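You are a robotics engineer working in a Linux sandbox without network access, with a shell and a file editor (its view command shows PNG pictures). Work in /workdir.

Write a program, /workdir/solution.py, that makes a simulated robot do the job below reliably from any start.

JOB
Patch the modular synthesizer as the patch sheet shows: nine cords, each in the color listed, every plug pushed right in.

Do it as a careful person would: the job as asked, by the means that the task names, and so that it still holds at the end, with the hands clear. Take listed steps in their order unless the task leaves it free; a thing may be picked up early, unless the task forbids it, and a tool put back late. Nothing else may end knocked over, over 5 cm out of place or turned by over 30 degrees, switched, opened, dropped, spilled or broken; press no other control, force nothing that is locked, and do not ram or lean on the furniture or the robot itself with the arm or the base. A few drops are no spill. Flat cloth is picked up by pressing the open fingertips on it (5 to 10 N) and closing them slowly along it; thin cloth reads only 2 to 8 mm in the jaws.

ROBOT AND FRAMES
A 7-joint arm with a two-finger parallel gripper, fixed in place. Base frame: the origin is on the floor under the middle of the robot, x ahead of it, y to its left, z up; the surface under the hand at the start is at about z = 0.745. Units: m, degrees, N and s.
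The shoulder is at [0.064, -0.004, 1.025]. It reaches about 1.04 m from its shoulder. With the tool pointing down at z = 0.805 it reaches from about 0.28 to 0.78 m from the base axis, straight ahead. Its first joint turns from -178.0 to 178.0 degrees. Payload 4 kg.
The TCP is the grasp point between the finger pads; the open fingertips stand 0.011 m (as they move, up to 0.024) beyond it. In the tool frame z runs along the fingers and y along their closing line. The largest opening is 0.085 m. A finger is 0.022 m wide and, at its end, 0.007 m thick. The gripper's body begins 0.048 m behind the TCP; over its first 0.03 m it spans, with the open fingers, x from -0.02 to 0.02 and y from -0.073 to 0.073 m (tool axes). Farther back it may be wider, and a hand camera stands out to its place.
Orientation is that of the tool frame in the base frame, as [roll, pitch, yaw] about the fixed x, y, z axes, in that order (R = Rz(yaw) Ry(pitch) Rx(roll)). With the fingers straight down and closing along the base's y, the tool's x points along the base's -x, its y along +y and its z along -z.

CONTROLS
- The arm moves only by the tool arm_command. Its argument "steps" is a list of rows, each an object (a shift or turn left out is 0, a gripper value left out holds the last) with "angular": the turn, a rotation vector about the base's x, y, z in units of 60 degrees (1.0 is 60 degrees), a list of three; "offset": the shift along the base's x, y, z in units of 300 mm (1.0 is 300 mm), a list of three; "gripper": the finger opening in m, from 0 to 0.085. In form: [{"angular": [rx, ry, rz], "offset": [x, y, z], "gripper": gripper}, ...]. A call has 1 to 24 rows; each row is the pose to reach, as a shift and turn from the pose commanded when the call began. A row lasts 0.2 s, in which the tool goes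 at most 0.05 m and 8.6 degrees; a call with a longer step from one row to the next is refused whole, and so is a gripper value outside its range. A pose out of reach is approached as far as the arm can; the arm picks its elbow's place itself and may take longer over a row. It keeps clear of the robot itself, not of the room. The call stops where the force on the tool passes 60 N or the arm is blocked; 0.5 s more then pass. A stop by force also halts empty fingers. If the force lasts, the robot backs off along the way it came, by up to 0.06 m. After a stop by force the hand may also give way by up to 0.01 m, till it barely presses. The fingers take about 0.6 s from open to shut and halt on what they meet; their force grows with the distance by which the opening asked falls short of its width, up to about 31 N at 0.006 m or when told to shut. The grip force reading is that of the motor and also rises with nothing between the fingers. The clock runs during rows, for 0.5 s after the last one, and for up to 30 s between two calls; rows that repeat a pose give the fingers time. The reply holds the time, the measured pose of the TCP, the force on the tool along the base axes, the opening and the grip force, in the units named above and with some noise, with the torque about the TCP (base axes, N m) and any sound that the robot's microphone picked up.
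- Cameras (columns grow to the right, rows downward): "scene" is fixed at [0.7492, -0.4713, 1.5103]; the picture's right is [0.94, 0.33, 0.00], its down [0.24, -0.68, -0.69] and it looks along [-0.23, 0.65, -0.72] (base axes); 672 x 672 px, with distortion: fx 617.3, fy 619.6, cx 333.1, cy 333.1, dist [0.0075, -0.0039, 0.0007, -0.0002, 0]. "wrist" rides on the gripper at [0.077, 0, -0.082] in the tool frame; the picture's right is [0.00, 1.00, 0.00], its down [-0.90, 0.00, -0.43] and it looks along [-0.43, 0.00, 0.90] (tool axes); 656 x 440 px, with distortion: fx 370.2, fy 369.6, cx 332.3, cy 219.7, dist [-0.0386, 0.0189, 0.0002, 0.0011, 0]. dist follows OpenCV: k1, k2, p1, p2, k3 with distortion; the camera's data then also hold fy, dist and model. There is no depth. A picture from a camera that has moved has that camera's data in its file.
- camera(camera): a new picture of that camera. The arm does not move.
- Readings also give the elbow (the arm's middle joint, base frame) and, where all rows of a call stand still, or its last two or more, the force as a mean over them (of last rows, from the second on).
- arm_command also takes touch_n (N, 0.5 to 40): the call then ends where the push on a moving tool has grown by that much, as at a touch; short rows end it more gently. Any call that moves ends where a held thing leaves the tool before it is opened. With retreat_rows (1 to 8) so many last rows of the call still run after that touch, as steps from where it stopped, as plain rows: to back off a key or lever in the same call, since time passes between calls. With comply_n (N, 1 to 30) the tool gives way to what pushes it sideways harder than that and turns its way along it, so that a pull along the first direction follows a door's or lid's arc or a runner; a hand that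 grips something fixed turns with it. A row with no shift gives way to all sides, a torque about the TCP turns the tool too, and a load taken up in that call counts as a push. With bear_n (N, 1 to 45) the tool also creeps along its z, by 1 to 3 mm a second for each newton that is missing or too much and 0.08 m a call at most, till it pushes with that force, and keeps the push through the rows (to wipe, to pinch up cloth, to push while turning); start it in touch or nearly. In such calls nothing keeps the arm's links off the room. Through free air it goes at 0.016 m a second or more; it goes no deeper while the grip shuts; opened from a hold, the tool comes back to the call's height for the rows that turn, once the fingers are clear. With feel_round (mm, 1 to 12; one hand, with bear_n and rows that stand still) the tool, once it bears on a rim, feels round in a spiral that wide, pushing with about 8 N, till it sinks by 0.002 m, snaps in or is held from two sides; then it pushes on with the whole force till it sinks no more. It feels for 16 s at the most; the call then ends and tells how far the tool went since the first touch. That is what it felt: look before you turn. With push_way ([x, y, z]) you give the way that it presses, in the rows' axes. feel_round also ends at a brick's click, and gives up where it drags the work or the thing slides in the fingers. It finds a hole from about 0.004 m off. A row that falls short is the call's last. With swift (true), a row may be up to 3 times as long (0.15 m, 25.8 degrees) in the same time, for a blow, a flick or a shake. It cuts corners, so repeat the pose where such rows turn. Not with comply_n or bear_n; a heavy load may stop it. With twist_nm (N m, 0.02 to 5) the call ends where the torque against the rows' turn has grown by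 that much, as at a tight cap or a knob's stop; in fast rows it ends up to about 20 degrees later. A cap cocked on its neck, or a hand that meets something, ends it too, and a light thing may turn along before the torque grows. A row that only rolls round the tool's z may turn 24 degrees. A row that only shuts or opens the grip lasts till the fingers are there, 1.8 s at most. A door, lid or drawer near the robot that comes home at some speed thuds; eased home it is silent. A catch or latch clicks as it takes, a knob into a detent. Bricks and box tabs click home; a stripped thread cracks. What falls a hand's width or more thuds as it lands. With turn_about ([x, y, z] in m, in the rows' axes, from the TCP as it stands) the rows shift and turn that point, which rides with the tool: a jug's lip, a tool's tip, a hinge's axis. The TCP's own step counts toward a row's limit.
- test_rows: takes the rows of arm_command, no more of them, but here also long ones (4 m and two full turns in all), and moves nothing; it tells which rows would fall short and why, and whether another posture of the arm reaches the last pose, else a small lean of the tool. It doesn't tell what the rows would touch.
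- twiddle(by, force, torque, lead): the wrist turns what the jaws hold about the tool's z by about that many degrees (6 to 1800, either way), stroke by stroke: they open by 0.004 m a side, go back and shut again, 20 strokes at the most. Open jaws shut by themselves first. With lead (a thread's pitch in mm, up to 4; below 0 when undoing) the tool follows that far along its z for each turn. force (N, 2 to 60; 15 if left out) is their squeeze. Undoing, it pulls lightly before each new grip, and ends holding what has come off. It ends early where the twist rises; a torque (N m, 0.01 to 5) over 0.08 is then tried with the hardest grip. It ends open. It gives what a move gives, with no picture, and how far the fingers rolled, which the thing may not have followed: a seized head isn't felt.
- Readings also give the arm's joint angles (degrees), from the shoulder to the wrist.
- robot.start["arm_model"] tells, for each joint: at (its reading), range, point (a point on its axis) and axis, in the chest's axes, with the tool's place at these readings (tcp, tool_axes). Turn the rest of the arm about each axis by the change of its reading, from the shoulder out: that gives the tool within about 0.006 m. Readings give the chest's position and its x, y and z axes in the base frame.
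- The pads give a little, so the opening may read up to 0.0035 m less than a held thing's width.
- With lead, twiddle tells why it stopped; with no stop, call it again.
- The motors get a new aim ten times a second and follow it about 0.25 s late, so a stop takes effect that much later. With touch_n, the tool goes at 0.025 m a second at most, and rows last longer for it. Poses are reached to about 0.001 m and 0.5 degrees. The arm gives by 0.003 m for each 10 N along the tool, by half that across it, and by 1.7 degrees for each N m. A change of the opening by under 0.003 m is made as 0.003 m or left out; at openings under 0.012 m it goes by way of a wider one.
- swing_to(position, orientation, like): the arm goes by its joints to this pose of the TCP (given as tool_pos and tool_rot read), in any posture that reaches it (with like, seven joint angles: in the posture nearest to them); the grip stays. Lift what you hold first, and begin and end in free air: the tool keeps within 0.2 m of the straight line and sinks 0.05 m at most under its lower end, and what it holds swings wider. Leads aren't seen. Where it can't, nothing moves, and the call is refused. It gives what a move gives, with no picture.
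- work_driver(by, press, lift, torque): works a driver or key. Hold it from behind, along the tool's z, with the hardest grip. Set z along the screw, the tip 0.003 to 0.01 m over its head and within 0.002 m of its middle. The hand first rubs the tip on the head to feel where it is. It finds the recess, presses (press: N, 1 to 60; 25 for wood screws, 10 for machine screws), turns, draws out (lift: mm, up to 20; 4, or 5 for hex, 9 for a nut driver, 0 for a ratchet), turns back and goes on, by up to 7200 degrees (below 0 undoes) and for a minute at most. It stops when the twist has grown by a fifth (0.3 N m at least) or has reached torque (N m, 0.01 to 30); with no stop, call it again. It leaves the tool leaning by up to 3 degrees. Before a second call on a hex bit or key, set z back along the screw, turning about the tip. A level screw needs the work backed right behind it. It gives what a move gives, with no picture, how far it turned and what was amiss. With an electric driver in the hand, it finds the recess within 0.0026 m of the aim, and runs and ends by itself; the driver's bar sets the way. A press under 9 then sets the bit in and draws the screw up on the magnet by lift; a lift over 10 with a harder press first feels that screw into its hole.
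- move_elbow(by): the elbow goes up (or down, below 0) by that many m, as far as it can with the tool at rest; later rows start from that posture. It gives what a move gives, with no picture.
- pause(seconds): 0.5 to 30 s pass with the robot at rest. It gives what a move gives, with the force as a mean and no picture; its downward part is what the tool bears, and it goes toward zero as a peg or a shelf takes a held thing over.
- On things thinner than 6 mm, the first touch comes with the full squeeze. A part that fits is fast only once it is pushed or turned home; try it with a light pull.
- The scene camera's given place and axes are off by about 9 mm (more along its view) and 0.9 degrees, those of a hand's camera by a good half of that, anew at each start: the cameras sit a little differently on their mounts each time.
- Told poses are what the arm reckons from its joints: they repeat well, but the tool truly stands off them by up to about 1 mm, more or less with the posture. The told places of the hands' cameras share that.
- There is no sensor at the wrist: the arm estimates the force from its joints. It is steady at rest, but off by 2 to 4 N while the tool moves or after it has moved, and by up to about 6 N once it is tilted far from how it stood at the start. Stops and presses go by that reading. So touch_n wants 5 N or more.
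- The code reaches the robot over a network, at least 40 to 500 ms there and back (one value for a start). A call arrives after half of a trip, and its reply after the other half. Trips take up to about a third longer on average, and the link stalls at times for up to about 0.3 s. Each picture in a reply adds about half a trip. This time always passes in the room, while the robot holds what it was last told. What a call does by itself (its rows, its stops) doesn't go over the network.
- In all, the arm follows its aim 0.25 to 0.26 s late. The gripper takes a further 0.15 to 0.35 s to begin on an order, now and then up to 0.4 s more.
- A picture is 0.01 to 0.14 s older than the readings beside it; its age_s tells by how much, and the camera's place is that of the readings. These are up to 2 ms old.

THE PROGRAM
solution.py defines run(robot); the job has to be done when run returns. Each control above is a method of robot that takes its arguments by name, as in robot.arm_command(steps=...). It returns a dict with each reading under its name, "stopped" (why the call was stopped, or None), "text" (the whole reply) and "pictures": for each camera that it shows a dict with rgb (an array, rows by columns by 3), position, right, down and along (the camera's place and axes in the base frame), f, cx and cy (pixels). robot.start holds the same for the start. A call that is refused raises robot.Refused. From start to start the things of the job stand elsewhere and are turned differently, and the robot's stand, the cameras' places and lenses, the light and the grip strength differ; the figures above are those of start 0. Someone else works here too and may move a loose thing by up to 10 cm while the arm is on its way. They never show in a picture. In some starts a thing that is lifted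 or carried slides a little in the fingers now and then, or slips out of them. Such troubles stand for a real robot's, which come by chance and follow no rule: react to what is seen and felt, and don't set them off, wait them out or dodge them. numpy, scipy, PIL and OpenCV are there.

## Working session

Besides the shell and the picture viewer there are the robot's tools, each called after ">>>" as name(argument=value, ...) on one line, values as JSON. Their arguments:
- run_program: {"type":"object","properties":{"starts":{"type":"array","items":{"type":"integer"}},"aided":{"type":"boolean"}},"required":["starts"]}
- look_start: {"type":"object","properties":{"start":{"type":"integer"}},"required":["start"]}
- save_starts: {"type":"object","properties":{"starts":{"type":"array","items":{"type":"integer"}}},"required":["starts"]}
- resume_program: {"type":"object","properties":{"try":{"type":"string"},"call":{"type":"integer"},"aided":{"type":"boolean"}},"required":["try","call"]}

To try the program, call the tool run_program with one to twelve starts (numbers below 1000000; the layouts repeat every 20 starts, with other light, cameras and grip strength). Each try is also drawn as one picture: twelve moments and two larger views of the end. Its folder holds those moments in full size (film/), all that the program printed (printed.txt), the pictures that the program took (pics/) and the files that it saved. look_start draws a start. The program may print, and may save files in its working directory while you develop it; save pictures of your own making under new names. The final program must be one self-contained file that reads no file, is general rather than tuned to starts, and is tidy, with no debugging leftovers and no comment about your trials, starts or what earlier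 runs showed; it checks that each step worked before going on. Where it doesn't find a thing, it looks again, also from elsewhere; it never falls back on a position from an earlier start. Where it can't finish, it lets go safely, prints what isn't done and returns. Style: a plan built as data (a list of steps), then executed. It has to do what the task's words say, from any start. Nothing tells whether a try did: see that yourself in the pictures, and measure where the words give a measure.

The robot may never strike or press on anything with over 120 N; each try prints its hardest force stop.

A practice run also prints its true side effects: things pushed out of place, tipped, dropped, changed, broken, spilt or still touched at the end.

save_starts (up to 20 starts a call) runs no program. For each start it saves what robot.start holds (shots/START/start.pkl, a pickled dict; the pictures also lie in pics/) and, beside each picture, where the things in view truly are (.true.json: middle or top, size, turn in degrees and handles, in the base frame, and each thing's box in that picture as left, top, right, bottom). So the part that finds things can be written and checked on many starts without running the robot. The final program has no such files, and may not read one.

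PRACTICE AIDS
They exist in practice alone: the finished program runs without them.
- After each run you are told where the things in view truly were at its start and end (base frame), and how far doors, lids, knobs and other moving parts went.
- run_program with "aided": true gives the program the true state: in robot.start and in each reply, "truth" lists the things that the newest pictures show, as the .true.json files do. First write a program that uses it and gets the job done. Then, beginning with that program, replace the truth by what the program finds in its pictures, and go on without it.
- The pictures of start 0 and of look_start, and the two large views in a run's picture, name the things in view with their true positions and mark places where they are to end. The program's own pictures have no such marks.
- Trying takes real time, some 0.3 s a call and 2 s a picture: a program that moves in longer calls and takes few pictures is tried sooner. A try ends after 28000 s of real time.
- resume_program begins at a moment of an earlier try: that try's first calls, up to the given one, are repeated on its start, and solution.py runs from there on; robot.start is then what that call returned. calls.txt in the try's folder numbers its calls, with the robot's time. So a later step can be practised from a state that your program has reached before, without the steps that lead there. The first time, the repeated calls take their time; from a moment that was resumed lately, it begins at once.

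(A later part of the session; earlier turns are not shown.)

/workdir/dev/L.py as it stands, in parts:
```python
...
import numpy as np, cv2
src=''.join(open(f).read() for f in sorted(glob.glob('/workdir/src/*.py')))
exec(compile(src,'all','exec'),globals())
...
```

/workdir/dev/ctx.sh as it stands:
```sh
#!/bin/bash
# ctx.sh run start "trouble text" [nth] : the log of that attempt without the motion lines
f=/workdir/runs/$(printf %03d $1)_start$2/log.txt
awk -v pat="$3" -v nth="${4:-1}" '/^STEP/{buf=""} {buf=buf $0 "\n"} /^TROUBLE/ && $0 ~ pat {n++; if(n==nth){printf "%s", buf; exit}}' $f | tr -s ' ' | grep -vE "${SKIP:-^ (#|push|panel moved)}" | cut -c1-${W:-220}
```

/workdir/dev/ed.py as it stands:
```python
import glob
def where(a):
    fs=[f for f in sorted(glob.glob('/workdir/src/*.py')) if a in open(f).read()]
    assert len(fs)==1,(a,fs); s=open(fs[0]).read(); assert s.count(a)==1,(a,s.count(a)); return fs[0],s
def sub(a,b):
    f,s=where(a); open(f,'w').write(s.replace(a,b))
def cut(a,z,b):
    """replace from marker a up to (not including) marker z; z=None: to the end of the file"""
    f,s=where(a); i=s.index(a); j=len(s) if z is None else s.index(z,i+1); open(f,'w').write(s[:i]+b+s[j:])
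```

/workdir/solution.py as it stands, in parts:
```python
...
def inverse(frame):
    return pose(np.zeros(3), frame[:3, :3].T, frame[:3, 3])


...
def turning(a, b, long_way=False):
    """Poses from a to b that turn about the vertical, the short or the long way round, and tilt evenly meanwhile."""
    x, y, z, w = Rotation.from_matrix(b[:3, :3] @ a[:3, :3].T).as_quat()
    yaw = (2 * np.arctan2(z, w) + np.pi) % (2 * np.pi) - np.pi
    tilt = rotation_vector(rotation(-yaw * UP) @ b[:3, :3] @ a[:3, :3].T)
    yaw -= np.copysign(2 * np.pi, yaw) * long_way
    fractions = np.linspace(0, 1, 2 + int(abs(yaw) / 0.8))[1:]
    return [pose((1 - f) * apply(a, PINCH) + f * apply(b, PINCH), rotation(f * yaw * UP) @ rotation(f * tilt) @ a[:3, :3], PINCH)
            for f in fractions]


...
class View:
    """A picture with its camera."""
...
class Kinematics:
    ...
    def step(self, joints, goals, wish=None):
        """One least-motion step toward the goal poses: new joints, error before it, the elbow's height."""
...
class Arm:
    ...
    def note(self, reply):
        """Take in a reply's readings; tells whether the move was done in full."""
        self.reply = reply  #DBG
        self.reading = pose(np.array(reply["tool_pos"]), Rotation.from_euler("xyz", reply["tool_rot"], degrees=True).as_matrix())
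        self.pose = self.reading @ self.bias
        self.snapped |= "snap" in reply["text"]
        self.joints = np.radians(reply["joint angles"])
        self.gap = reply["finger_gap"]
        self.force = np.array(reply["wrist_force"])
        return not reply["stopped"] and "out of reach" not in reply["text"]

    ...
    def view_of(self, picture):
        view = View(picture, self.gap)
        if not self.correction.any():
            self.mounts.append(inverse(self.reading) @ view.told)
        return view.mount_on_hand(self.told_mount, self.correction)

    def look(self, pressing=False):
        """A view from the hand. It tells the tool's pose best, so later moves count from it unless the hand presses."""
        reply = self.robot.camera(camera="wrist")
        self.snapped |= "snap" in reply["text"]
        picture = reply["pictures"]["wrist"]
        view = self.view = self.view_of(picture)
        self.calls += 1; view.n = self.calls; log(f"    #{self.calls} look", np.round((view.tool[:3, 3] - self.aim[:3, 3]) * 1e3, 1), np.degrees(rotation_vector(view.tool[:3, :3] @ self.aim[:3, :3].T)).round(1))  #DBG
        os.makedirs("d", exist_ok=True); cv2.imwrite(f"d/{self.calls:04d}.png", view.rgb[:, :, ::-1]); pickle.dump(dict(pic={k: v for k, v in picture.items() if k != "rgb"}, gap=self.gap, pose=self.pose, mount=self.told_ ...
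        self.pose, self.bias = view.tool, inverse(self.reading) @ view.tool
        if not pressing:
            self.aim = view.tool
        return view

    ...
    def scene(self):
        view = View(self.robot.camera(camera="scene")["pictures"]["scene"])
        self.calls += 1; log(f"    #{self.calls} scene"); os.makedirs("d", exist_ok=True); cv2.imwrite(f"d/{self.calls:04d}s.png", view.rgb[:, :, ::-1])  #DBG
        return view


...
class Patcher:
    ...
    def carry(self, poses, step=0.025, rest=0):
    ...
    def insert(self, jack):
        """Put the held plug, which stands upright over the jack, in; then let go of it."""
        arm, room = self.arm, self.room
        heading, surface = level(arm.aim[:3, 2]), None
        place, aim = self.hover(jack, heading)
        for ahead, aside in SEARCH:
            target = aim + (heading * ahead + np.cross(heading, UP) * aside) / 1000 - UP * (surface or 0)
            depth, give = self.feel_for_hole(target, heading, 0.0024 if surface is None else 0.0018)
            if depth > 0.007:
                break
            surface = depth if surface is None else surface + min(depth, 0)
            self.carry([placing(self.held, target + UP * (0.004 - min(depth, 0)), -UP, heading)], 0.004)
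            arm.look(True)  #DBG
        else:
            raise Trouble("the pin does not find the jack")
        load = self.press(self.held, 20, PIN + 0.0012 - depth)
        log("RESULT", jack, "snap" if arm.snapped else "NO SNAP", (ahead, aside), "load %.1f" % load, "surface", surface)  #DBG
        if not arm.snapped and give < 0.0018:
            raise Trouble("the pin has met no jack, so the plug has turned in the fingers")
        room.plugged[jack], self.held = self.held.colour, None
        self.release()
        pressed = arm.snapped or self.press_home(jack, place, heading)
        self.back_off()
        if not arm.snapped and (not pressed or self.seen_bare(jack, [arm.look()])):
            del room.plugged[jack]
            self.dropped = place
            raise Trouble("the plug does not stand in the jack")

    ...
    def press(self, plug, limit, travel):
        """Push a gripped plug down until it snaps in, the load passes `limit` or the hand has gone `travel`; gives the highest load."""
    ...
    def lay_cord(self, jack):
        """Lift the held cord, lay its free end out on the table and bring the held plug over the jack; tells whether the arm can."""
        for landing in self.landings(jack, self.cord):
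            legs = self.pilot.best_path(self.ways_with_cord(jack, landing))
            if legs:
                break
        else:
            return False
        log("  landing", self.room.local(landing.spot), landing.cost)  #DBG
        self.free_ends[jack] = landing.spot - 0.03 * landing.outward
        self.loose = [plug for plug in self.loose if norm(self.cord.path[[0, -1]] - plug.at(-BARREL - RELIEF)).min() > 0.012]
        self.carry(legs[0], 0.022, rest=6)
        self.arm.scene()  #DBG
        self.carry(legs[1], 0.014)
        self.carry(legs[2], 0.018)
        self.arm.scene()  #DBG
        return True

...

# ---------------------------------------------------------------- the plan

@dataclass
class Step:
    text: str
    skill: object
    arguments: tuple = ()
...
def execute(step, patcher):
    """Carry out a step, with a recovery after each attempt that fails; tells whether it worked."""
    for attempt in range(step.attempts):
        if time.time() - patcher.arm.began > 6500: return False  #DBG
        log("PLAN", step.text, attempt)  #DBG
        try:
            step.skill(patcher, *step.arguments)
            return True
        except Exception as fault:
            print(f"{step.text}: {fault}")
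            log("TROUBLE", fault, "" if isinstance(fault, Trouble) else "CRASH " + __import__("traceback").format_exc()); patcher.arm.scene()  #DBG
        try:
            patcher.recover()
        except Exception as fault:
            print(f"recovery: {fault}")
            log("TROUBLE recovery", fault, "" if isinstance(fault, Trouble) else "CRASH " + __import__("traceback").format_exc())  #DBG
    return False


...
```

```bash
cd /workdir/dev; SKIP=xxx ./ctx.sh 20 86 "gives way" | cut -c1-200 | tail -32; grep -A28 -m1 "TROUBLE the plug gives way" /workdir/runs/020_start86/log.txt | tr -s ' ' | cut -c1-200;  echo; SKIP=xxx ./ctx.sh 20 86 "could not carry" | cut -c1-260 | tail -12;  echo; SKIP=xxx ./ctx.sh 20 96 "could not carry" | cut -c1-260 | tail -12
```

```text
 push [-0.1 0.4 5.4] [ 0. 0.1 -0. ] [-1.1 3. 0.8] 0.0091
 #104 rows1 t=169.1 w=239 [0.4999, 0.3409, 0.835] [ 0. -0.6 0.5] F [1.4, 3.5, 1.2] 0.0091 [ 8 64 -30 137 8 -78 31]
 push [ 0.4 -0.3 3.9] [ 0.5 -0.3 0.6] [-1.6 3.4 1.2] 0.0091
 #105 rows1 t=169.9 w=240 [0.4999, 0.3412, 0.8324] [ 0. -0.6 -0.1] F [0.9, 1.5, 0.2] 0.0091 [ 9 64 -30 137 7 -78 30]
 push [ 0.1 -0.4 1.2] [ 0.4 -0.6 -0.2] [-0.5 1.7 0.2] 0.0091
 #106 rows1 t=170.7 w=242 [0.4993, 0.342, 0.8305] [-0.5 0. 0. ] F [0.9, 2.2, -0.1] 0.0091 [ 9 64 -29 137 8 -79 31]
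 push [-0.6 -0.1 -0.6] [-0.2 -0.4 -0. ] [-1. 2.2 -0.1] 0.0091
 #107 rows1 t=171.6 w=244 [0.5, 0.3414, 0.8304] [-0. -0.3 1.9] F [0.3, 2.1, 4.8] 0.0091 [ 9 65 -29 137 8 -80 31]
 push [ 0.3 0.3 -0.6] [ 0.4 -0.1 2. ] [-1.3 1.7 4.8] 0.0091
 #108 rows1 t=172.4 w=246 [0.5002, 0.3418, 0.8303] [0.7 0.4 3.7] F [0.7, 4.0, 7.5] 0.0091 [ 9 64 -29 137 8 -79 31]
 push [ 0.1 0.6 -0.7] [0.4 1.1 3.9] [-2.4 3.3 7.5] 0.0091
 #109 rows3 t=173.6 w=248 [0.4999, 0.3414, 0.8352] [ 0.1 -0.1 0.1] F [-0.7, 1.5, 0.7] 0.0091 [ 9 63 -30 137 7 -78 31]
 #110 look [ 0.1 -0.1 0.1] [-0.3 0.1 0.2]
 #111 rows1 t=174.6 w=251 [0.4999, 0.3415, 0.8331] [-0.4 -0.5 0.1] F [2.4, 1.7, 0.5] 0.0091 [ 9 63 -29 137 8 -78 31]
 push [ 0.1 -1.9 2.7] [ 0.2 -0.9 -0. ] [0.4 2.9 0.5] 0.0091
 #112 rows1 t=175.4 w=253 [0.5007, 0.342, 0.8312] [-0.2 -0.5 0.2] F [1.7, 2.7, 1.2] 0.0091 [ 9 64 -29 137 8 -80 31]
 push [ 0.3 -0.5 1. ] [ 0.4 -0.4 0.3] [-0.8 3.1 1.2] 0.0091
 #113 rows1 t=176.2 w=255 [0.5007, 0.3427, 0.8302] [-0.4 -0.2 1.1] F [0.8, 1.6, 3.3] 0.0091 [ 9 64 -29 136 8 -78 30]
 push [-0.5 -0.2 -0.1] [-0.3 -0.3 1.2] [-0.6 1.7 3.3] 0.0091
 #114 rows1 t=177.0 w=256 [0.5011, 0.3436, 0.8301] [-0.2 0.6 3. ] F [1.1, 4.1, 5.0] 0.0091 [ 9 64 -29 136 8 -79 31]
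 push [-0.6 0.8 -0.1] [-0.6 0.6 3.1] [-2.2 3.6 5. ] 0.0091
 #115 rows2 t=178.1 w=258 [0.5012, 0.342, 0.8339] [ 0.1 -0.7 -0.4] F [1.4, 2.5, 0.4] 0.0091 [ 9 63 -29 137 8 -78 30]
 #116 look [-0. -0.7 -0.4] [-0.2 -0. 0.2]
 #117 rows1 t=179.1 w=261 [0.4996, 0.3419, 0.8326] [-0.5 -0. 0.3] F [1.9, 2.5, 1.6] 0.0091 [ 9 64 -30 137 7 -79 31]
 push [-0.3 1.8 2.2] [-0.1 -0.5 0.2] [-0.5 3.1 1.6] 0.0091
 #118 rows1 t=180.3 w=263 [0.4989, 0.341, 0.8305] [-0.7 -0.1 0.2] F [1.8, 3.0, 0.9] 0.0091 [ 9 64 -29 137 8 -79 30]
 push [-0.5 0.8 0.2] [-0.4 -0.6 0.2] [-0.9 3.4 0.9] 0.0091
 #119 rows1 t=181.1 w=265 [0.499, 0.3405, 0.83] [-0.5 -0.3 1.7] F [-0.3, 3.5, 4.3] 0.0091 [ 9 64 -29 137 9 -79 30]
 push [-0.1 0.6 -0.2] [-0.2 -0.4 1.8] [-2.7 2.2 4.3] 0.0091
 #120 rows1 t=181.9 w=266 [0.4989, 0.3407, 0.8298] [0.1 0.4 3.4] F [2.1, 2.6, 7.1] 0.0087 [ 9 65 -29 137 8 -80 31]
 push [ 0.1 0.9 -0.3] [-0.1 0.8 3.7] [-0.4 3.3 7.1] 0.0087
TROUBLE the plug gives way in the fingers 
TROUBLE the plug gives way in the fingers 
 #121 scene
 #122 rows24 t=188.1 w=282 [0.4034, 0.3816, 0.9515] [-0.1 -0.7 0.5] F [0.4, 0.4, 1.3] 0.0087 [ 65 28 25 91 -12 56 -11]
 #123 rows18 t=192.3 w=292 [0.2736, 0.4002, 0.7807] [ 0.3 -0.7 1.1] F [1.7, 2.0, 0.3] 0.0087 [ 73 42 20 103 -25 42 -30]
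 #124 rows1 t=193.5 w=295 [0.2734, 0.4004, 0.7807] [ 0.1 -0.5 1.1] F [1.8, 2.0, 0.0] 0.0163 [ 73 42 20 103 -25 42 -30]
 #125 rows4 t=195.0 w=298 [0.2754, 0.4008, 0.8844] [-0.4 -0.3 0.8] F [-0.6, 1.2, 0.0] 0.0163 [ 76 32 26 97 -19 57 -35]
 #126 rows13 t=198.4 w=300 [0.5082, 0.1441, 1.0185] [-0.2 -0.1 0.9] F [0.8, 1.7, 0.7] 0.0163 [ 16 10 9 107 -24 45 51]
 #127 look [ 0.3 -0.1 0.9] [-0. -0.1 0. ]
 panel moved [-0.2442 0.0595 -0.0445] 1 0.9967
PLAN join CLOCK: BEAT and STEPS: CLOCK in yellow 1
STEP put a yellow plug into STEPS: CLOCK 2
 #128 rows15 t=202.6 w=304 [0.1638, 0.4138, 0.9172] [-0.7 -0.2 -0.4] F [-0.5, 0.8, -1.0] 0.0163 [100 15 15 123 31 26 -70]
 #129 look [-1.1 0. -0.5] [-0. -0.1 0. ]
 #130 rows8 t=207.5 w=309 [0.151, 0.3595, 0.8798] [0.5 0.6 0.3] F [0.3, 3.8, 1.8] 0.0163 [ 96 33 -23 130 74 63 -160]
 #131 look [ 0.6 -0.2 0.4] [-0.3 0.3 0. ]
 #132 rows8 t=211.2 w=312 [0.2806, 0.2923, 0.9176] [ 0.2 -0.6 0. ] F [0.2, 1.3, 0.8] 0.0163 [ 20 8 -41 135 43 18 -55]
 #133 look [ 0.3 -0. -0.2] [0.4 0. 0.1]
 search [129, 131, 133] [-249. -236. -47.][ 1. 0. -0.1]0.20 [-356. -155. -43.][-0.1 -0.9 -0.3]0.37
 sure []
 bends [180. 180.]
 #134 rows7 t=215.6 w=318 [0.2983, 0.3634, 1.0177] [-0.1 0.2 -0.1] F [-1.7, 0.8, 0.2] 0.0163 [ 13 9 -55 113 26 41 -38]
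 #135 look [-0.3 0.2 0.2] [-0. -0.1 0.1]
 #136 rows9 t=220.7 w=322 [0.3708, 0.1707, 0.9677] [-0.2 -0.7 0.2] F [1.6, 2.3, 0.1] 0.0163 [-33 10 -25 138 -69 45 134]
 #137 look [-0.3 -0.6 -0.3] [-0.1 0.2 -0.1]
 #138 rows8 t=224.1 w=324 [0.4569, 0.1991, 1.0178] [ 0.7 0.7 -0.2] F [-1.2, 3.3, -0.4] 0.0163 [ 10 6 -10 112 -14 39 33]
 #139 look [0.4 0.4 0.1] [-0.1 -0.1 -0. ]
 search [135, 137, 139] [-250. -237. -42.][1. 0. 0.1]0.21
 sure []
 bends [180. 180.]

 paths 264 ok 0 best margin -1.2803
 paths 264 ok 0 best margin -0.6969
 paths 264 ok 21 best margin 21.457
 #728 test every row is in reach
 path 164 6.6373 17.2864 19.9647
 landing [-0.0013 -0.1795 -0.0508] 0.4189
 #729 rows24 t=1056.9 w=1743 [0.5403, 0.0895, 1.0952] [-1.1 -0.5 -0.2] F [2.1, 1.3, 1.0] 0.0091 [-62 2 -60 114 -40 29 -47]
 #730 rows10 t=1061.1 w=1750 [0.4676, 0.1385, 1.095] [-1.2 -0. -0.4] F [1.0, 1.2, 0.5] 0.0091 [-17 -10 -22 124 -41 28 -54]
 #731 scene
 #732 rows14 t=1068.0 w=1765 [0.4574, 0.23, 1.0136] [ 4.3 -42.6 38.2] F [0.5, 2.2, -1.9] 0.0091 [ 64 1 32 132 63 4 -172] out of reach, approached as far as the arm can: row 10 (row 10: joint 7 at its end (1 is at the sho
 #733 rows3 t=1069.2 w=1767 [0.4581, 0.2298, 1.0148] [ 0.7 -0.2 1.2] F [0.5, 3.6, -0.4] 0.0091 [ 64 0 32 132 63 4 -171]
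TROUBLE the arm could not carry the plug all the way 

 held [-0.0118 0.0004 0.0291] [-0.926 -0.0061 0.3775] 0.0092 36.7
 #432 rows3 t=484.6 w=866 [0.2589, 0.4079, 0.8113] [0.2 0.1 0.3] F [0.5, -0.9, 1.7] 0.0092 [84 44 13 93 12 56 52]
 overhang True 0.002
 paths 144 ok 54 best margin 22.588
 #433 test would fall short: row 10, 15, 16, 17, 18, 19, 20 (row 10: joint 6 at its end (1 is at the shoulder); short by 0.025 m and 232.0 degrees; another postu
 #434 test every row is in reach
 path 78 3.0146 22.2566 18.9749
 landing [ 0.0264 -0.1826 -0.0508] 0.887
 #435 rows24 t=490.6 w=882 [0.2669, 0.4989, 1.002] [ 0.7 -0.1 -0.5] F [-1.2, 0.2, 2.1] 0.0092 [ 73 25 30 96 -51 60 -36]
 #436 rows24 t=496.0 w=896 [0.2526, 0.5431, 1.0784] [-146.5 161.9 -18.6] F [-0.4, -0.3, 1.6] 0.0092 [ 103 17 25 96 26 39 -171] out of reach, approached as far as the arm can: row 10 (row 10: the arm would meet the robot'
 #437 rows3 t=497.2 w=898 [0.2526, 0.5428, 1.078] [-0. -0.3 -0.4] F [-0.6, -0.3, 2.0] 0.0092 [ 102 17 25 96 26 39 -171]
TROUBLE the arm could not carry the plug all the way 
```

```bash
cd /workdir/dev; ls /workdir/runs/020_start86/d | grep png | head -50 | tr '\n' ' '; python m.py 20 86 3 0.9 72 74 76 78 80 82 110 116 121
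```

```text
0001.png 0002s.png 0005.png 0007.png 0009.png 0011.png 0013.png 0015.png 0017.png 0019.png 0021.png 0023.png 0027.png 0029.png 0031.png 0034.png 0039s.png 0042s.png 0044.png 0046.png 0066.png 0072.png 0074.png 0076.png 0078.png 0080.png 0082.png 0084.png 0086.png 0088.png 0090.png 0093.png 0098s.png 0100.png 0102.png 0110.png 0116.png 0121s.png 0127.png 0129.png 0131.png 0133.png 0135.png 0137.png 0139.png 0141.png 0143.png 0145.png 0148.png 0153s.png 
```

View /workdir/v/a.png

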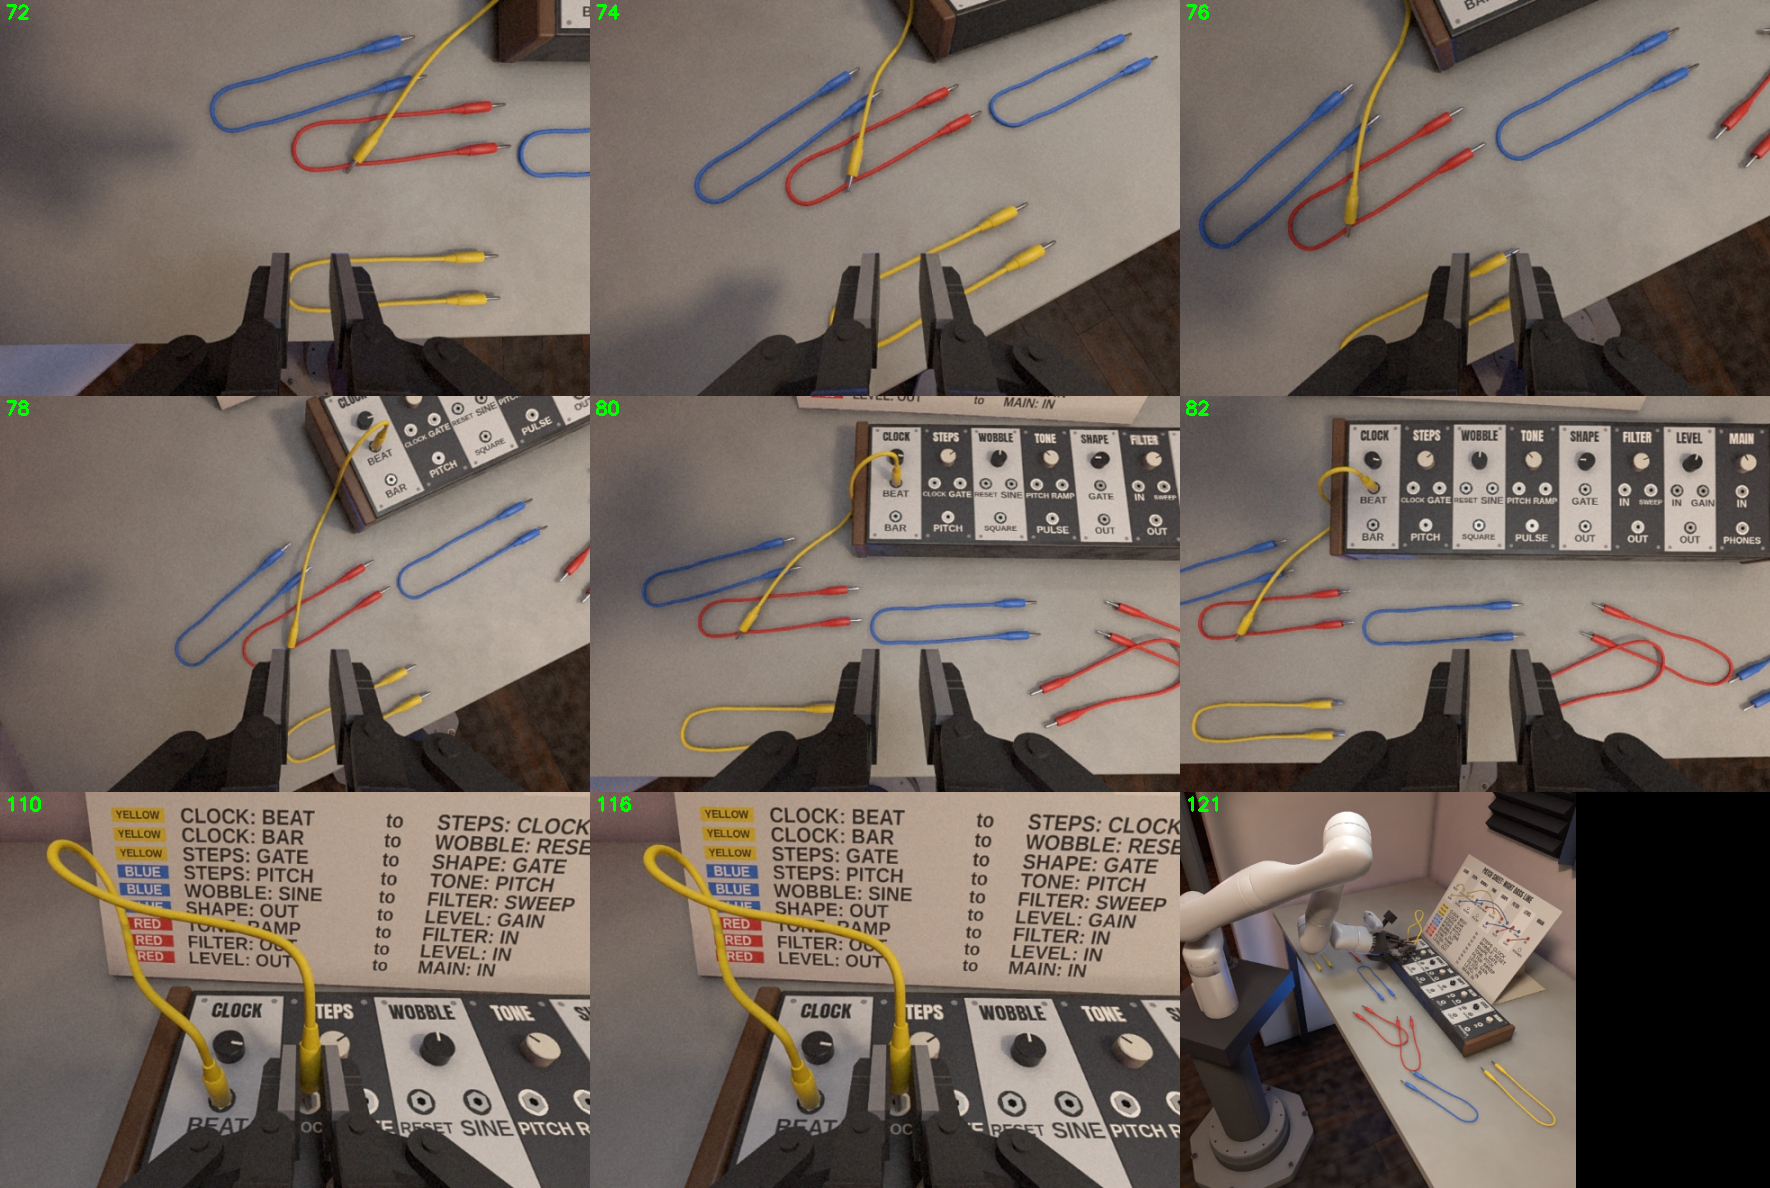

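```bash
cd /workdir/dev; ./ctx.sh 20 81 "laid anew" | cut -c1-260 | head -20;  ./ctx.sh 20 87 "cord had to be laid anew" | cut -c1-260 | head -20; ./ctx.sh 20 84 "no longer" | cut -c1-260 | head -20; ./ctx.sh 20 96 "did not get hold" | cut -c1-260 | head -20
```

```text
STEP put a red plug into FILTER: IN 2
 swings 8.0 2
 swings 8.0 3
 search [391, 395, 400] [ 107. -172. -44.][-1. -0. 0.1]0.28 [ 106. -136. -47.][-1. 0. -0.1]0.28 [ 34. -86. -38.][-0.3 -0.5 -0.8]0.59
 sure []
 bends [180. 180. 180.]
 search [402, 404, 406] [ 107. -137. -43.][-1. -0. 0.2]0.35 [ 34. -85. -38.][-0.3 -0.5 -0.8]0.51
 sure [[34.0, -85.0, -38.0]]
 bends [180. 180. 12.]
 swings 18.0 3
UNPLUG TONE: RAMP 0.0091 0.018
 paths 216 ok 48 best margin 31.3643
 path 108 0.725 31.189 15.2264
 landing [-0.1614 -0.1826 -0.0508] 1.1047
 hover overhang 0.0
RESULT TONE: RAMP snap (0, 0) load 14.2 surface None
TROUBLE the cord had to be laid anew 
STEP put a blue plug into TONE: PITCH 2
 swings 8.0 3
 search [1861, 1863, 1865] [-244. -71. -38.][-0.2 -0.4 -0.9]0.46
 sure [[-244.0, -71.0, -38.0]]
 bends [22.]
 swings 18.0 3
UNPLUG STEPS: PITCH 0.0092 0.0183
 paths 240 ok 12 best margin 4.4315
 path 148 9.7231 4.4315 17.7982
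 landing [ 0.034 -0.2013 -0.0508] 2.4538
 hover overhang 0.0
RESULT STEPS: PITCH snap (0, 0) load 16.1 surface None
TROUBLE the cord had to be laid anew 
STEP put a yellow plug into WOBBLE: RESET 2
 search [1048, 1050, 1052] [-403. -117. -42.][-0.8 -0.6 0.1]0.42
 sure [[-403.0, -117.0, -42.0]]
 bends [180.]
 free fit [1054, 1056] gaps [3.4 1. 1.6] tilt -1.5 misfit 0.28 spread 38
 free fit [1054, 1056, 1058] gaps [1.9 0.2 2. ] tilt -4.4 misfit 0.68 spread 39
 take [-405. -117. -46.] [-0.85 -0.51 -0.08] misfit 0.68 near 1.42 68 1 [-0. 0. 1.] 0.0
TROUBLE the plug is no longer where it was 
STEP put a red plug into LEVEL: OUT 1
survey [1200, 1202] [('r', -126, -122, True, 0), ('r', -133, -140, True, 0)]
 cord [-0.1263 -0.1215] 24.8002 0.5645
 cord [-0.1331 -0.1401] 14.1 0.5651
 choices [15.1]
 pinned None
 free fit [1204, 1206] gaps [2.7 1.3 4. ] tilt -6.4 misfit 0.19 spread 18
 free fit [1204, 1206, 1208] gaps [ 1.1 -0.2 2.5] tilt -6.5 misfit 0.27 spread 17
 take [-145. -139. -46.] [-0.99 0.11 -0.11] misfit 0.28 near 0.31 68 1 [-0.36 -0.09 0.93] 0.4
TROUBLE the fingers did not get hold 
```

```bash
cd /workdir/dev; cat > endr.py <<'E'
import sys,glob,cv2,numpy as np
run=int(sys.argv[1]); ims=[]
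for s in sys.argv[2:]:
    d=f'/workdir/runs/{run:03d}_start{s}'
    fs=sorted(f for f in glob.glob(d+'/d/*.png') if not f.endswith('s.png'))[-3:]
    im=np.hstack([cv2.imread(f)[:330] for f in (fs[0],fs[2])])
    im=(255*(im/255.)**.8).astype('uint8'); cv2.putText(im,s,(5,25),0,.8,(255,255,255),2); ims.append(im)
cv2.imwrite('/workdir/v/a.png',np.vstack(ims))
E
python endr.py 20 97 81 84 88 93 86; grep -h CHECK /workdir/runs/020_start9[3]/log.txt | head -20
```

```text
CHECK CLOCK: BEAT [1. 1.] [1. 1.]
CHECK STEPS: CLOCK [0.91 0.91] [0.91 0.91]
CHECK TONE: RAMP [1. 1. 1.] [1. 1. 1.]
CHECK FILTER: IN [1. 1. 1.] [1. 1. 1.]
CHECK WOBBLE: SINE [1. 1. 1.] [1. 1. 1.]
CHECK FILTER: SWEEP [1. 1. 1.] [1. 1. 1.]
CHECK STEPS: GATE [1.   0.73 1.  ] [1.   0.55 1.  ]
CHECK SHAPE: GATE [1. 1. 1.] [1. 1. 1.]
CHECK LEVEL: IN [1. 1. 1.] [1. 1. 1.]
CHECK FILTER: OUT [1. 1. 1.] [1. 1. 1.]
CHECK CLOCK: BAR [0.73 1.  ] [0.73 1.  ]
CHECK WOBBLE: RESET [1. 1. 1.] [1. 1. 1.]
CHECK SHAPE: OUT [1. 1. 1.] [1. 1. 1.]
CHECK LEVEL: GAIN [0.09 0.18 1.  ] [0.82 0.73 1.  ]
CHECK STEPS: PITCH [1. 1.] [1. 1.]
CHECK TONE: PITCH [1. 1. 1.] [1. 1. 1.]
CHECK LEVEL: OUT [1. 1. 1.] [1. 1. 1.]
CHECK MAIN: IN [1. 1. 1.] [1. 1. 1.]
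```

View /workdir/v/a.png

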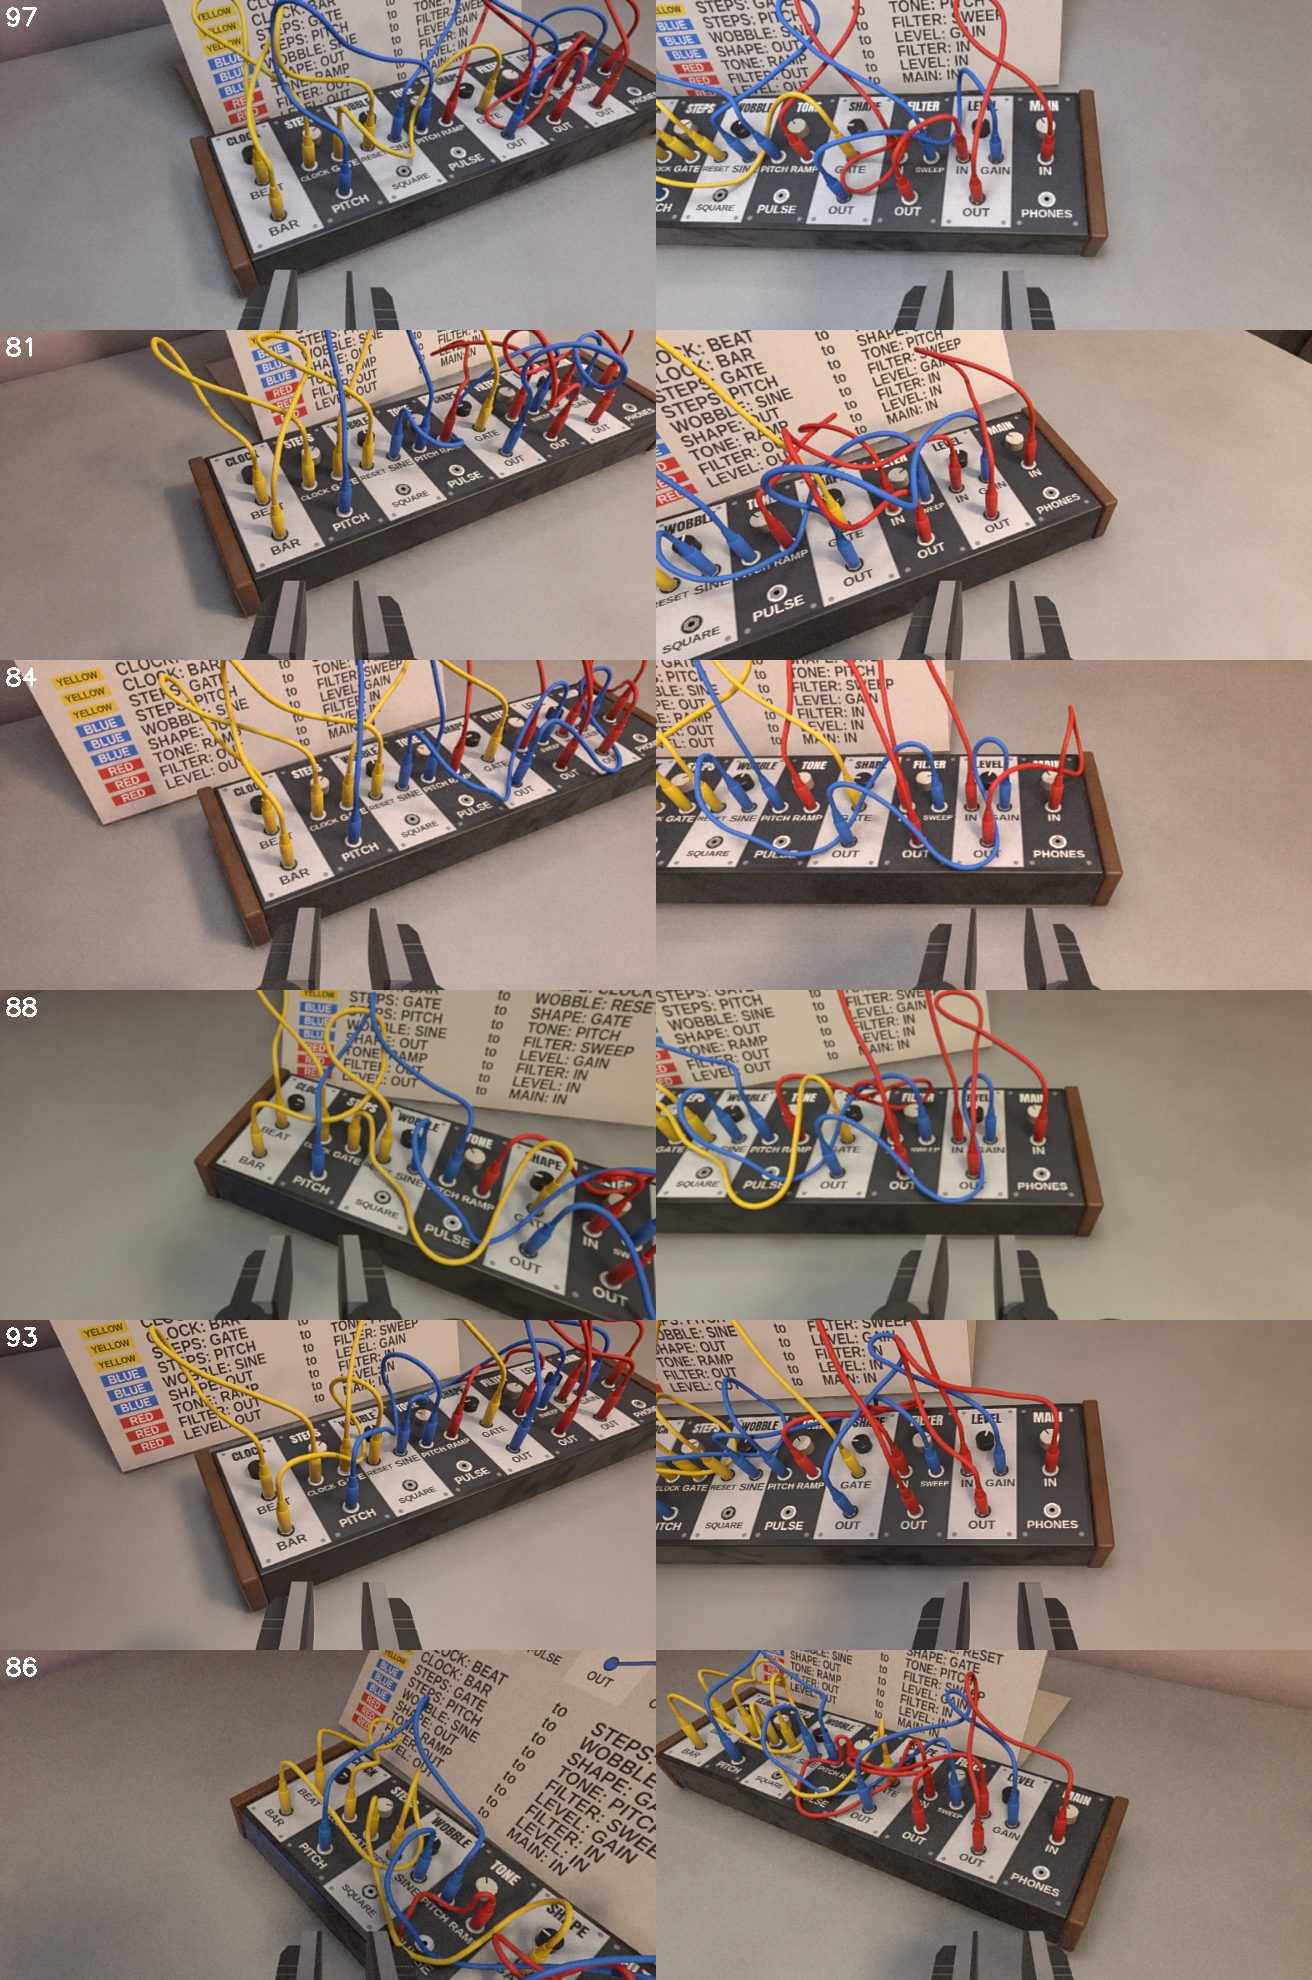

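```bash
cd /workdir; cat > dev/build.py <<'E'
import glob,re,ast,sys
src=''.join(open(f).read().strip('\n')+'\n\n\n' for f in sorted(glob.glob('/workdir/src/*.py')))
lines=[l for l in src.split('\n') if '#DBG' not in l]
out='\n'.join(lines).rstrip('\n')+'\n'
out=out.replace('''    def look(self, pressing=False):
        """A view from the hand. It tells the tool's pose best, so later moves count from it unless the hand presses."""''','''    def look(self):
        """A view from the hand. It tells the tool's pose best, so later moves count from it."""''')
out=out.replace('''        self.pose, self.bias = view.tool, inverse(self.reading) @ view.tool
        if not pressing:
            self.aim = view.tool
''','''        self.aim = self.pose = view.tool
        self.bias = inverse(self.reading) @ view.tool
''')
out=out.replace('        load = self.press(self.held, 20,','        self.press(self.held, 20,')
out=out.replace('''        view = View(self.robot.camera(camera="scene")["pictures"]["scene"])
        return view
''','''        return View(self.robot.camera(camera="scene")["pictures"]["scene"])
''')
out=out.replace('''        picture = reply["pictures"]["wrist"]
        view = self.view = self.view_of(picture)
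''','''        view = self.view = self.view_of(reply["pictures"]["wrist"])
''')
out=out.replace('    for attempt in range(step.attempts):','    for _ in range(step.attempts):')
out=re.sub(r'\n{4,}','\n\n\n',out)
out=re.sub(r'\n{3,}(?=    )','\n\n',out)
open(sys.argv[1] if len(sys.argv)>1 else '/workdir/solution.py','w').write(out)
tree=ast.parse(out)
# unused locals, parameters, globals, attributes
loads={n.id for n in ast.walk(tree) if isinstance(n,ast.Name) and isinstance(n.ctx,ast.Load)}
attrs={n.attr for n in ast.walk(tree) if isinstance(n,ast.Attribute) and isinstance(n.ctx,ast.Load)}
for n in ast.walk(tree):
    if isinstance(n,ast.FunctionDef):
        ld={m.id for m in ast.walk(n) if isinstance(m,ast.Name) and isinstance(m.ctx,ast.Load)}
        st={m.id for m in ast.walk(n) if isinstance(m,ast.Name) and isinstance(m.ctx,ast.Store)}|{a.arg for a in n.args.args}
        if st-ld-{'_','self'}: print('unused local',n.name,st-ld-{'_','self'})
        if n.name not in loads|attrs and not n.name.startswith('__'): print('unused def',n.name)
    if isinstance(n,ast.Attribute) and isinstance(n.ctx,ast.Store) and n.attr not in attrs: print('unused attr',n.attr)
for n in tree.body:
    if isinstance(n,ast.Assign):
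        for m in ast.walk(n):
            if isinstance(m,ast.Name) and isinstance(m.ctx,ast.Store) and m.id not in loads: print('unused global',m.id)
import builtins
defined={m.id for m in ast.walk(tree) if isinstance(m,ast.Name) and isinstance(m.ctx,ast.Store)}|{a.arg for a in ast.walk(tree) if isinstance(a,ast.arg)}|{n.name for n in ast.walk(tree) if isinstance(n,(ast.FunctionDef,ast.ClassDef))}|{(a.asname or a.name) for a in ast.walk(tree) if isinstance(a,ast.alias)}|{h.name for h in ast.walk(tree) if isinstance(h,ast.ExceptHandler)}
print('undefined',loads-defined-set(dir(builtins)))
print(len(out.split('\n')),'lines, longest',max(map(len,out.split('\n'))))
E
python dev/build.py /tmp/final.py; grep -n "look(True\|pressing\|\.reply\|open(\|pickle\|time\.\|log(" /tmp/final.py; grep -n "#" /tmp/final.py | grep -v "# -----" | cut -c1-170; grep -n "#DBG" src/*.py | grep -v "^\S* *log(" | cut -c1-150
```

```text
unused local turning {'x', 'y'}
unused def run
undefined set()
2111 lines, longest 151
408:    flat = cv2.GaussianBlur(np.log(sample(view.grey, pixels) + 15), (0, 0), 1)
509:        light = np.log(cv2.GaussianBlur(view.grey, (0, 0), 1.5) + 10)
31:# Lines of the sheet, and whether their second jack comes first. A plug in the lower row bars the way to the jacks behind it.
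34:# Module, its upper jacks from left to right, its lower jack. Light and dark modules alternate.
67:# A plug: the pin stands out of the barrel's front face, the strain relief follows behind the barrel.
71:# The hand, in the tool frame, with the fingers nearly shut.
549:    front: np.ndarray    # middle of the barrel's front face
550:    axis: np.ndarray     # from the cord to the pin
551:    misfit: float = 0.0  # of its outline in the pictures, in metres
985:        self.plugged = dict(plugged)    # for each jack that is taken, the plug's colour
1275:    camera: int     # 1 with the camera on the cord's side, -1 on the pin's
1276:    slide: float    # along the plug, from the usual place
1360:THINNEST_GRIP, THICKEST_GRIP = 0.0075, 0.0108    # of a plug's barrel
1362:HOPELESS = 16   # the cost from which a grasp of a plug is not worth trying
1363:# Where a pin feels for its jack, in mm ahead of and beside the place that the pictures give.
1372:    outward: np.ndarray     # from the jack to the spot
1382:        self.held = None        # the plug in the hand, in the tool frame
1383:        self.width = 0.0        # the opening at which it was gripped
1384:        self.loose = []         # plugs on the table at the last survey
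1386:        self.cord = None        # the one in work
1387:        self.free_ends = {}     # for a jack, where the other end of its cord was last
1388:        self.trail = []         # poses that the held plug has come through
1389:        self.dropped = None     # where a plug was lost
1390:        self.unloaded = 0.0     # the upward force reading before a push
1391:        self.failed = []        # places where a grasp did not work
1393:    # ---- looking
1501:    # ---- taking a plug
1612:    # ---- plugging in
1783:    # ---- the first end of a cord
1946:    # ---- the second end
2015:    # ---- the steps of the plan
src/a_head.py:10:import os, pickle, time  #DBG
src/a_head.py:84:    with open("log.txt", "a") as f:  #DBG
src/a_head.py:85:        print(*[np.round(x, 4) if isinstance(x, (np.ndarray, float)) else x for x in a], file=f)  #DBG
src/d_arm.py:101:        if "arm_model" not in start:  #DBG
src/d_arm.py:102:            start = pickle.load(open(f"/workdir/shots/{int(os.getcwd().split('start')[-1].split('_')[0]) % 20}/start.pkl", "rb"))  #D
src/d_arm.py:108:        self.calls, self.began = 0, time.time()  #DBG
src/d_arm.py:112:        self.reply = reply  #DBG
src/d_arm.py:121:    def say(self, tag, goal=None):  #DBG
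src/d_arm.py:122:        self.calls += 1; r = self.reply  #DBG
src/d_arm.py:123:        skip = ('time', 'tool_pos', 'tool_rot', 'wrist_force', 'ft_torque', 'finger_gap', 'gripper_force', 'joint angles', 'elbow', '
src/d_arm.py:124:        extra = [l for l in r['text'].split('\n') if l.split(':')[0] not in skip]  #DBG
src/d_arm.py:125:        err = '' if goal is None else np.round((self.pose[:3, 3] - goal[:3, 3]) * 1e3, 1)  #DBG
src/d_arm.py:135:        self.calls += 1  #DBG
src/d_arm.py:151:            self.say(f"rows{len(steps)}", part[-1])  #DBG
src/d_arm.py:175:        self.say("swing", goal)  #DBG
src/d_arm.py:197:        self.calls += 1; view.n = self.calls; log(f"    #{self.calls} look", np.round((view.tool[:3, 3] - self.aim[:3, 3]) * 1e3, 1),
src/d_arm.py:198:        os.makedirs("d", exist_ok=True); cv2.imwrite(f"d/{self.calls:04d}.png", view.rgb[:, :, ::-1]); pickle.dump(dict(pic={k: v for
src/d_arm.py:210:        self.calls += 1; log(f"    #{self.calls} scene"); os.makedirs("d", exist_ok=True); cv2.imwrite(f"d/{self.calls:04d}s.png", vi
src/g_skills.py:229:            arm.look(True)  #DBG
src/g_skills.py:308:            arm.look(True)  #DBG
src/g_skills.py:336:        frame = axes(UP, np.cross(level(upright[:, 2]), UP)); log("   push", ((tip - target) @ frame * 1e3).round(1), ((tip - aime
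src/g_skills.py:597:        self.arm.scene()  #DBG
src/g_skills.py:600:        self.arm.scene()  #DBG
src/g_skills.py:678:        self.arm.scene()  #DBG
src/g_skills.py:768:        if time.time() - patcher.arm.began > 6500: return False  #DBG
```

```bash
cd /workdir/dev; cat > e2.py <<'E'
from ed import *
sub('x, y, z, w = Rotation.from_matrix(b','_, _, z, w = Rotation.from_matrix(b')
sub('''        self.joints = np.radians(reply["joint angles"])
''','''        self.time = reply["time"]
        self.joints = np.radians(reply["joint angles"])
''')
sub('''        if time.time() - patcher.arm.began > 6500: return False  #DBG
''','''        if patcher.arm.time > TIME_LIMIT:
            break
''')
sub('''# ---------------------------------------------------------------- the plan

''','''# ---------------------------------------------------------------- the plan

TIME_LIMIT = 7200   # seconds, after which no new attempt is begun


''')
sub('self.carry(legs[0], 0.022, rest=6)','self.carry(legs[0], 0.022, rest=8)')
E
python e2.py; cd /workdir; python dev/build.py; python -c "import solution"; rm -rf __pycache__; cp -r src src_021; cp solution.py dev/final_021.py; tail -62 solution.py; awk 'length>140' solution.py | wc -l
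```

```text
unused def run
undefined set()
2117 lines, longest 151
        arm = self.arm
        if self.held is not None and arm.gap > 0.002 and self.trail:
            self.take_back()
        self.held, self.trail = None, []
        arm.grip(OPENING)
        if self.pilot:
            arm.move(shifted(arm.aim, -0.04 * arm.aim[:3, 2]), self.pilot.raised(shifted(arm.aim, -0.04 * arm.aim[:3, 2]), 0.12))
            view = self.pilot.look_at(self.room.spot(0, -0.07), 0.38)
            if view:
                self.follow_panel([view])


# ---------------------------------------------------------------- the plan

TIME_LIMIT = 7200   # seconds, after which no new attempt is begun


@dataclass
class Step:
    text: str
    skill: object
    arguments: tuple = ()
    attempts: int = 1


def make_plan():
    plan = [Step("find the synthesizer", Patcher.find_synthesizer, attempts=3)]
    for line, backward in WORK_ORDER:
        colour, *jacks = PATCH_SHEET[line]
        first, second = jacks[::-1] if backward else jacks
        plan.append(Step(f"join {first} and {second} in {colour}", Patcher.patch, (colour, first, second), attempts=14))
    return plan + [Step("check the plugs", Patcher.check_plugs)]


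def execute(step, patcher):
    """Carry out a step, with a recovery after each attempt that fails; tells whether it worked."""
    for _ in range(step.attempts):
        if patcher.arm.time > TIME_LIMIT:
            break
        try:
            step.skill(patcher, *step.arguments)
            return True
        except Exception as fault:
            print(f"{step.text}: {fault}")
        try:
            patcher.recover()
        except Exception as fault:
            print(f"recovery: {fault}")
    return False


def run(robot):
    patcher = Patcher(robot)
    first, *work = make_plan()
    undone = [first] + work
    if execute(first, patcher):
        for _ in range(2):
            undone = [step for step in work if not execute(step, patcher)]
            if not undone:
                break
        patcher.stand_clear()
    print("not done: " + "; ".join(step.text for step in undone) if undone else "all nine cords are patched")
8
```

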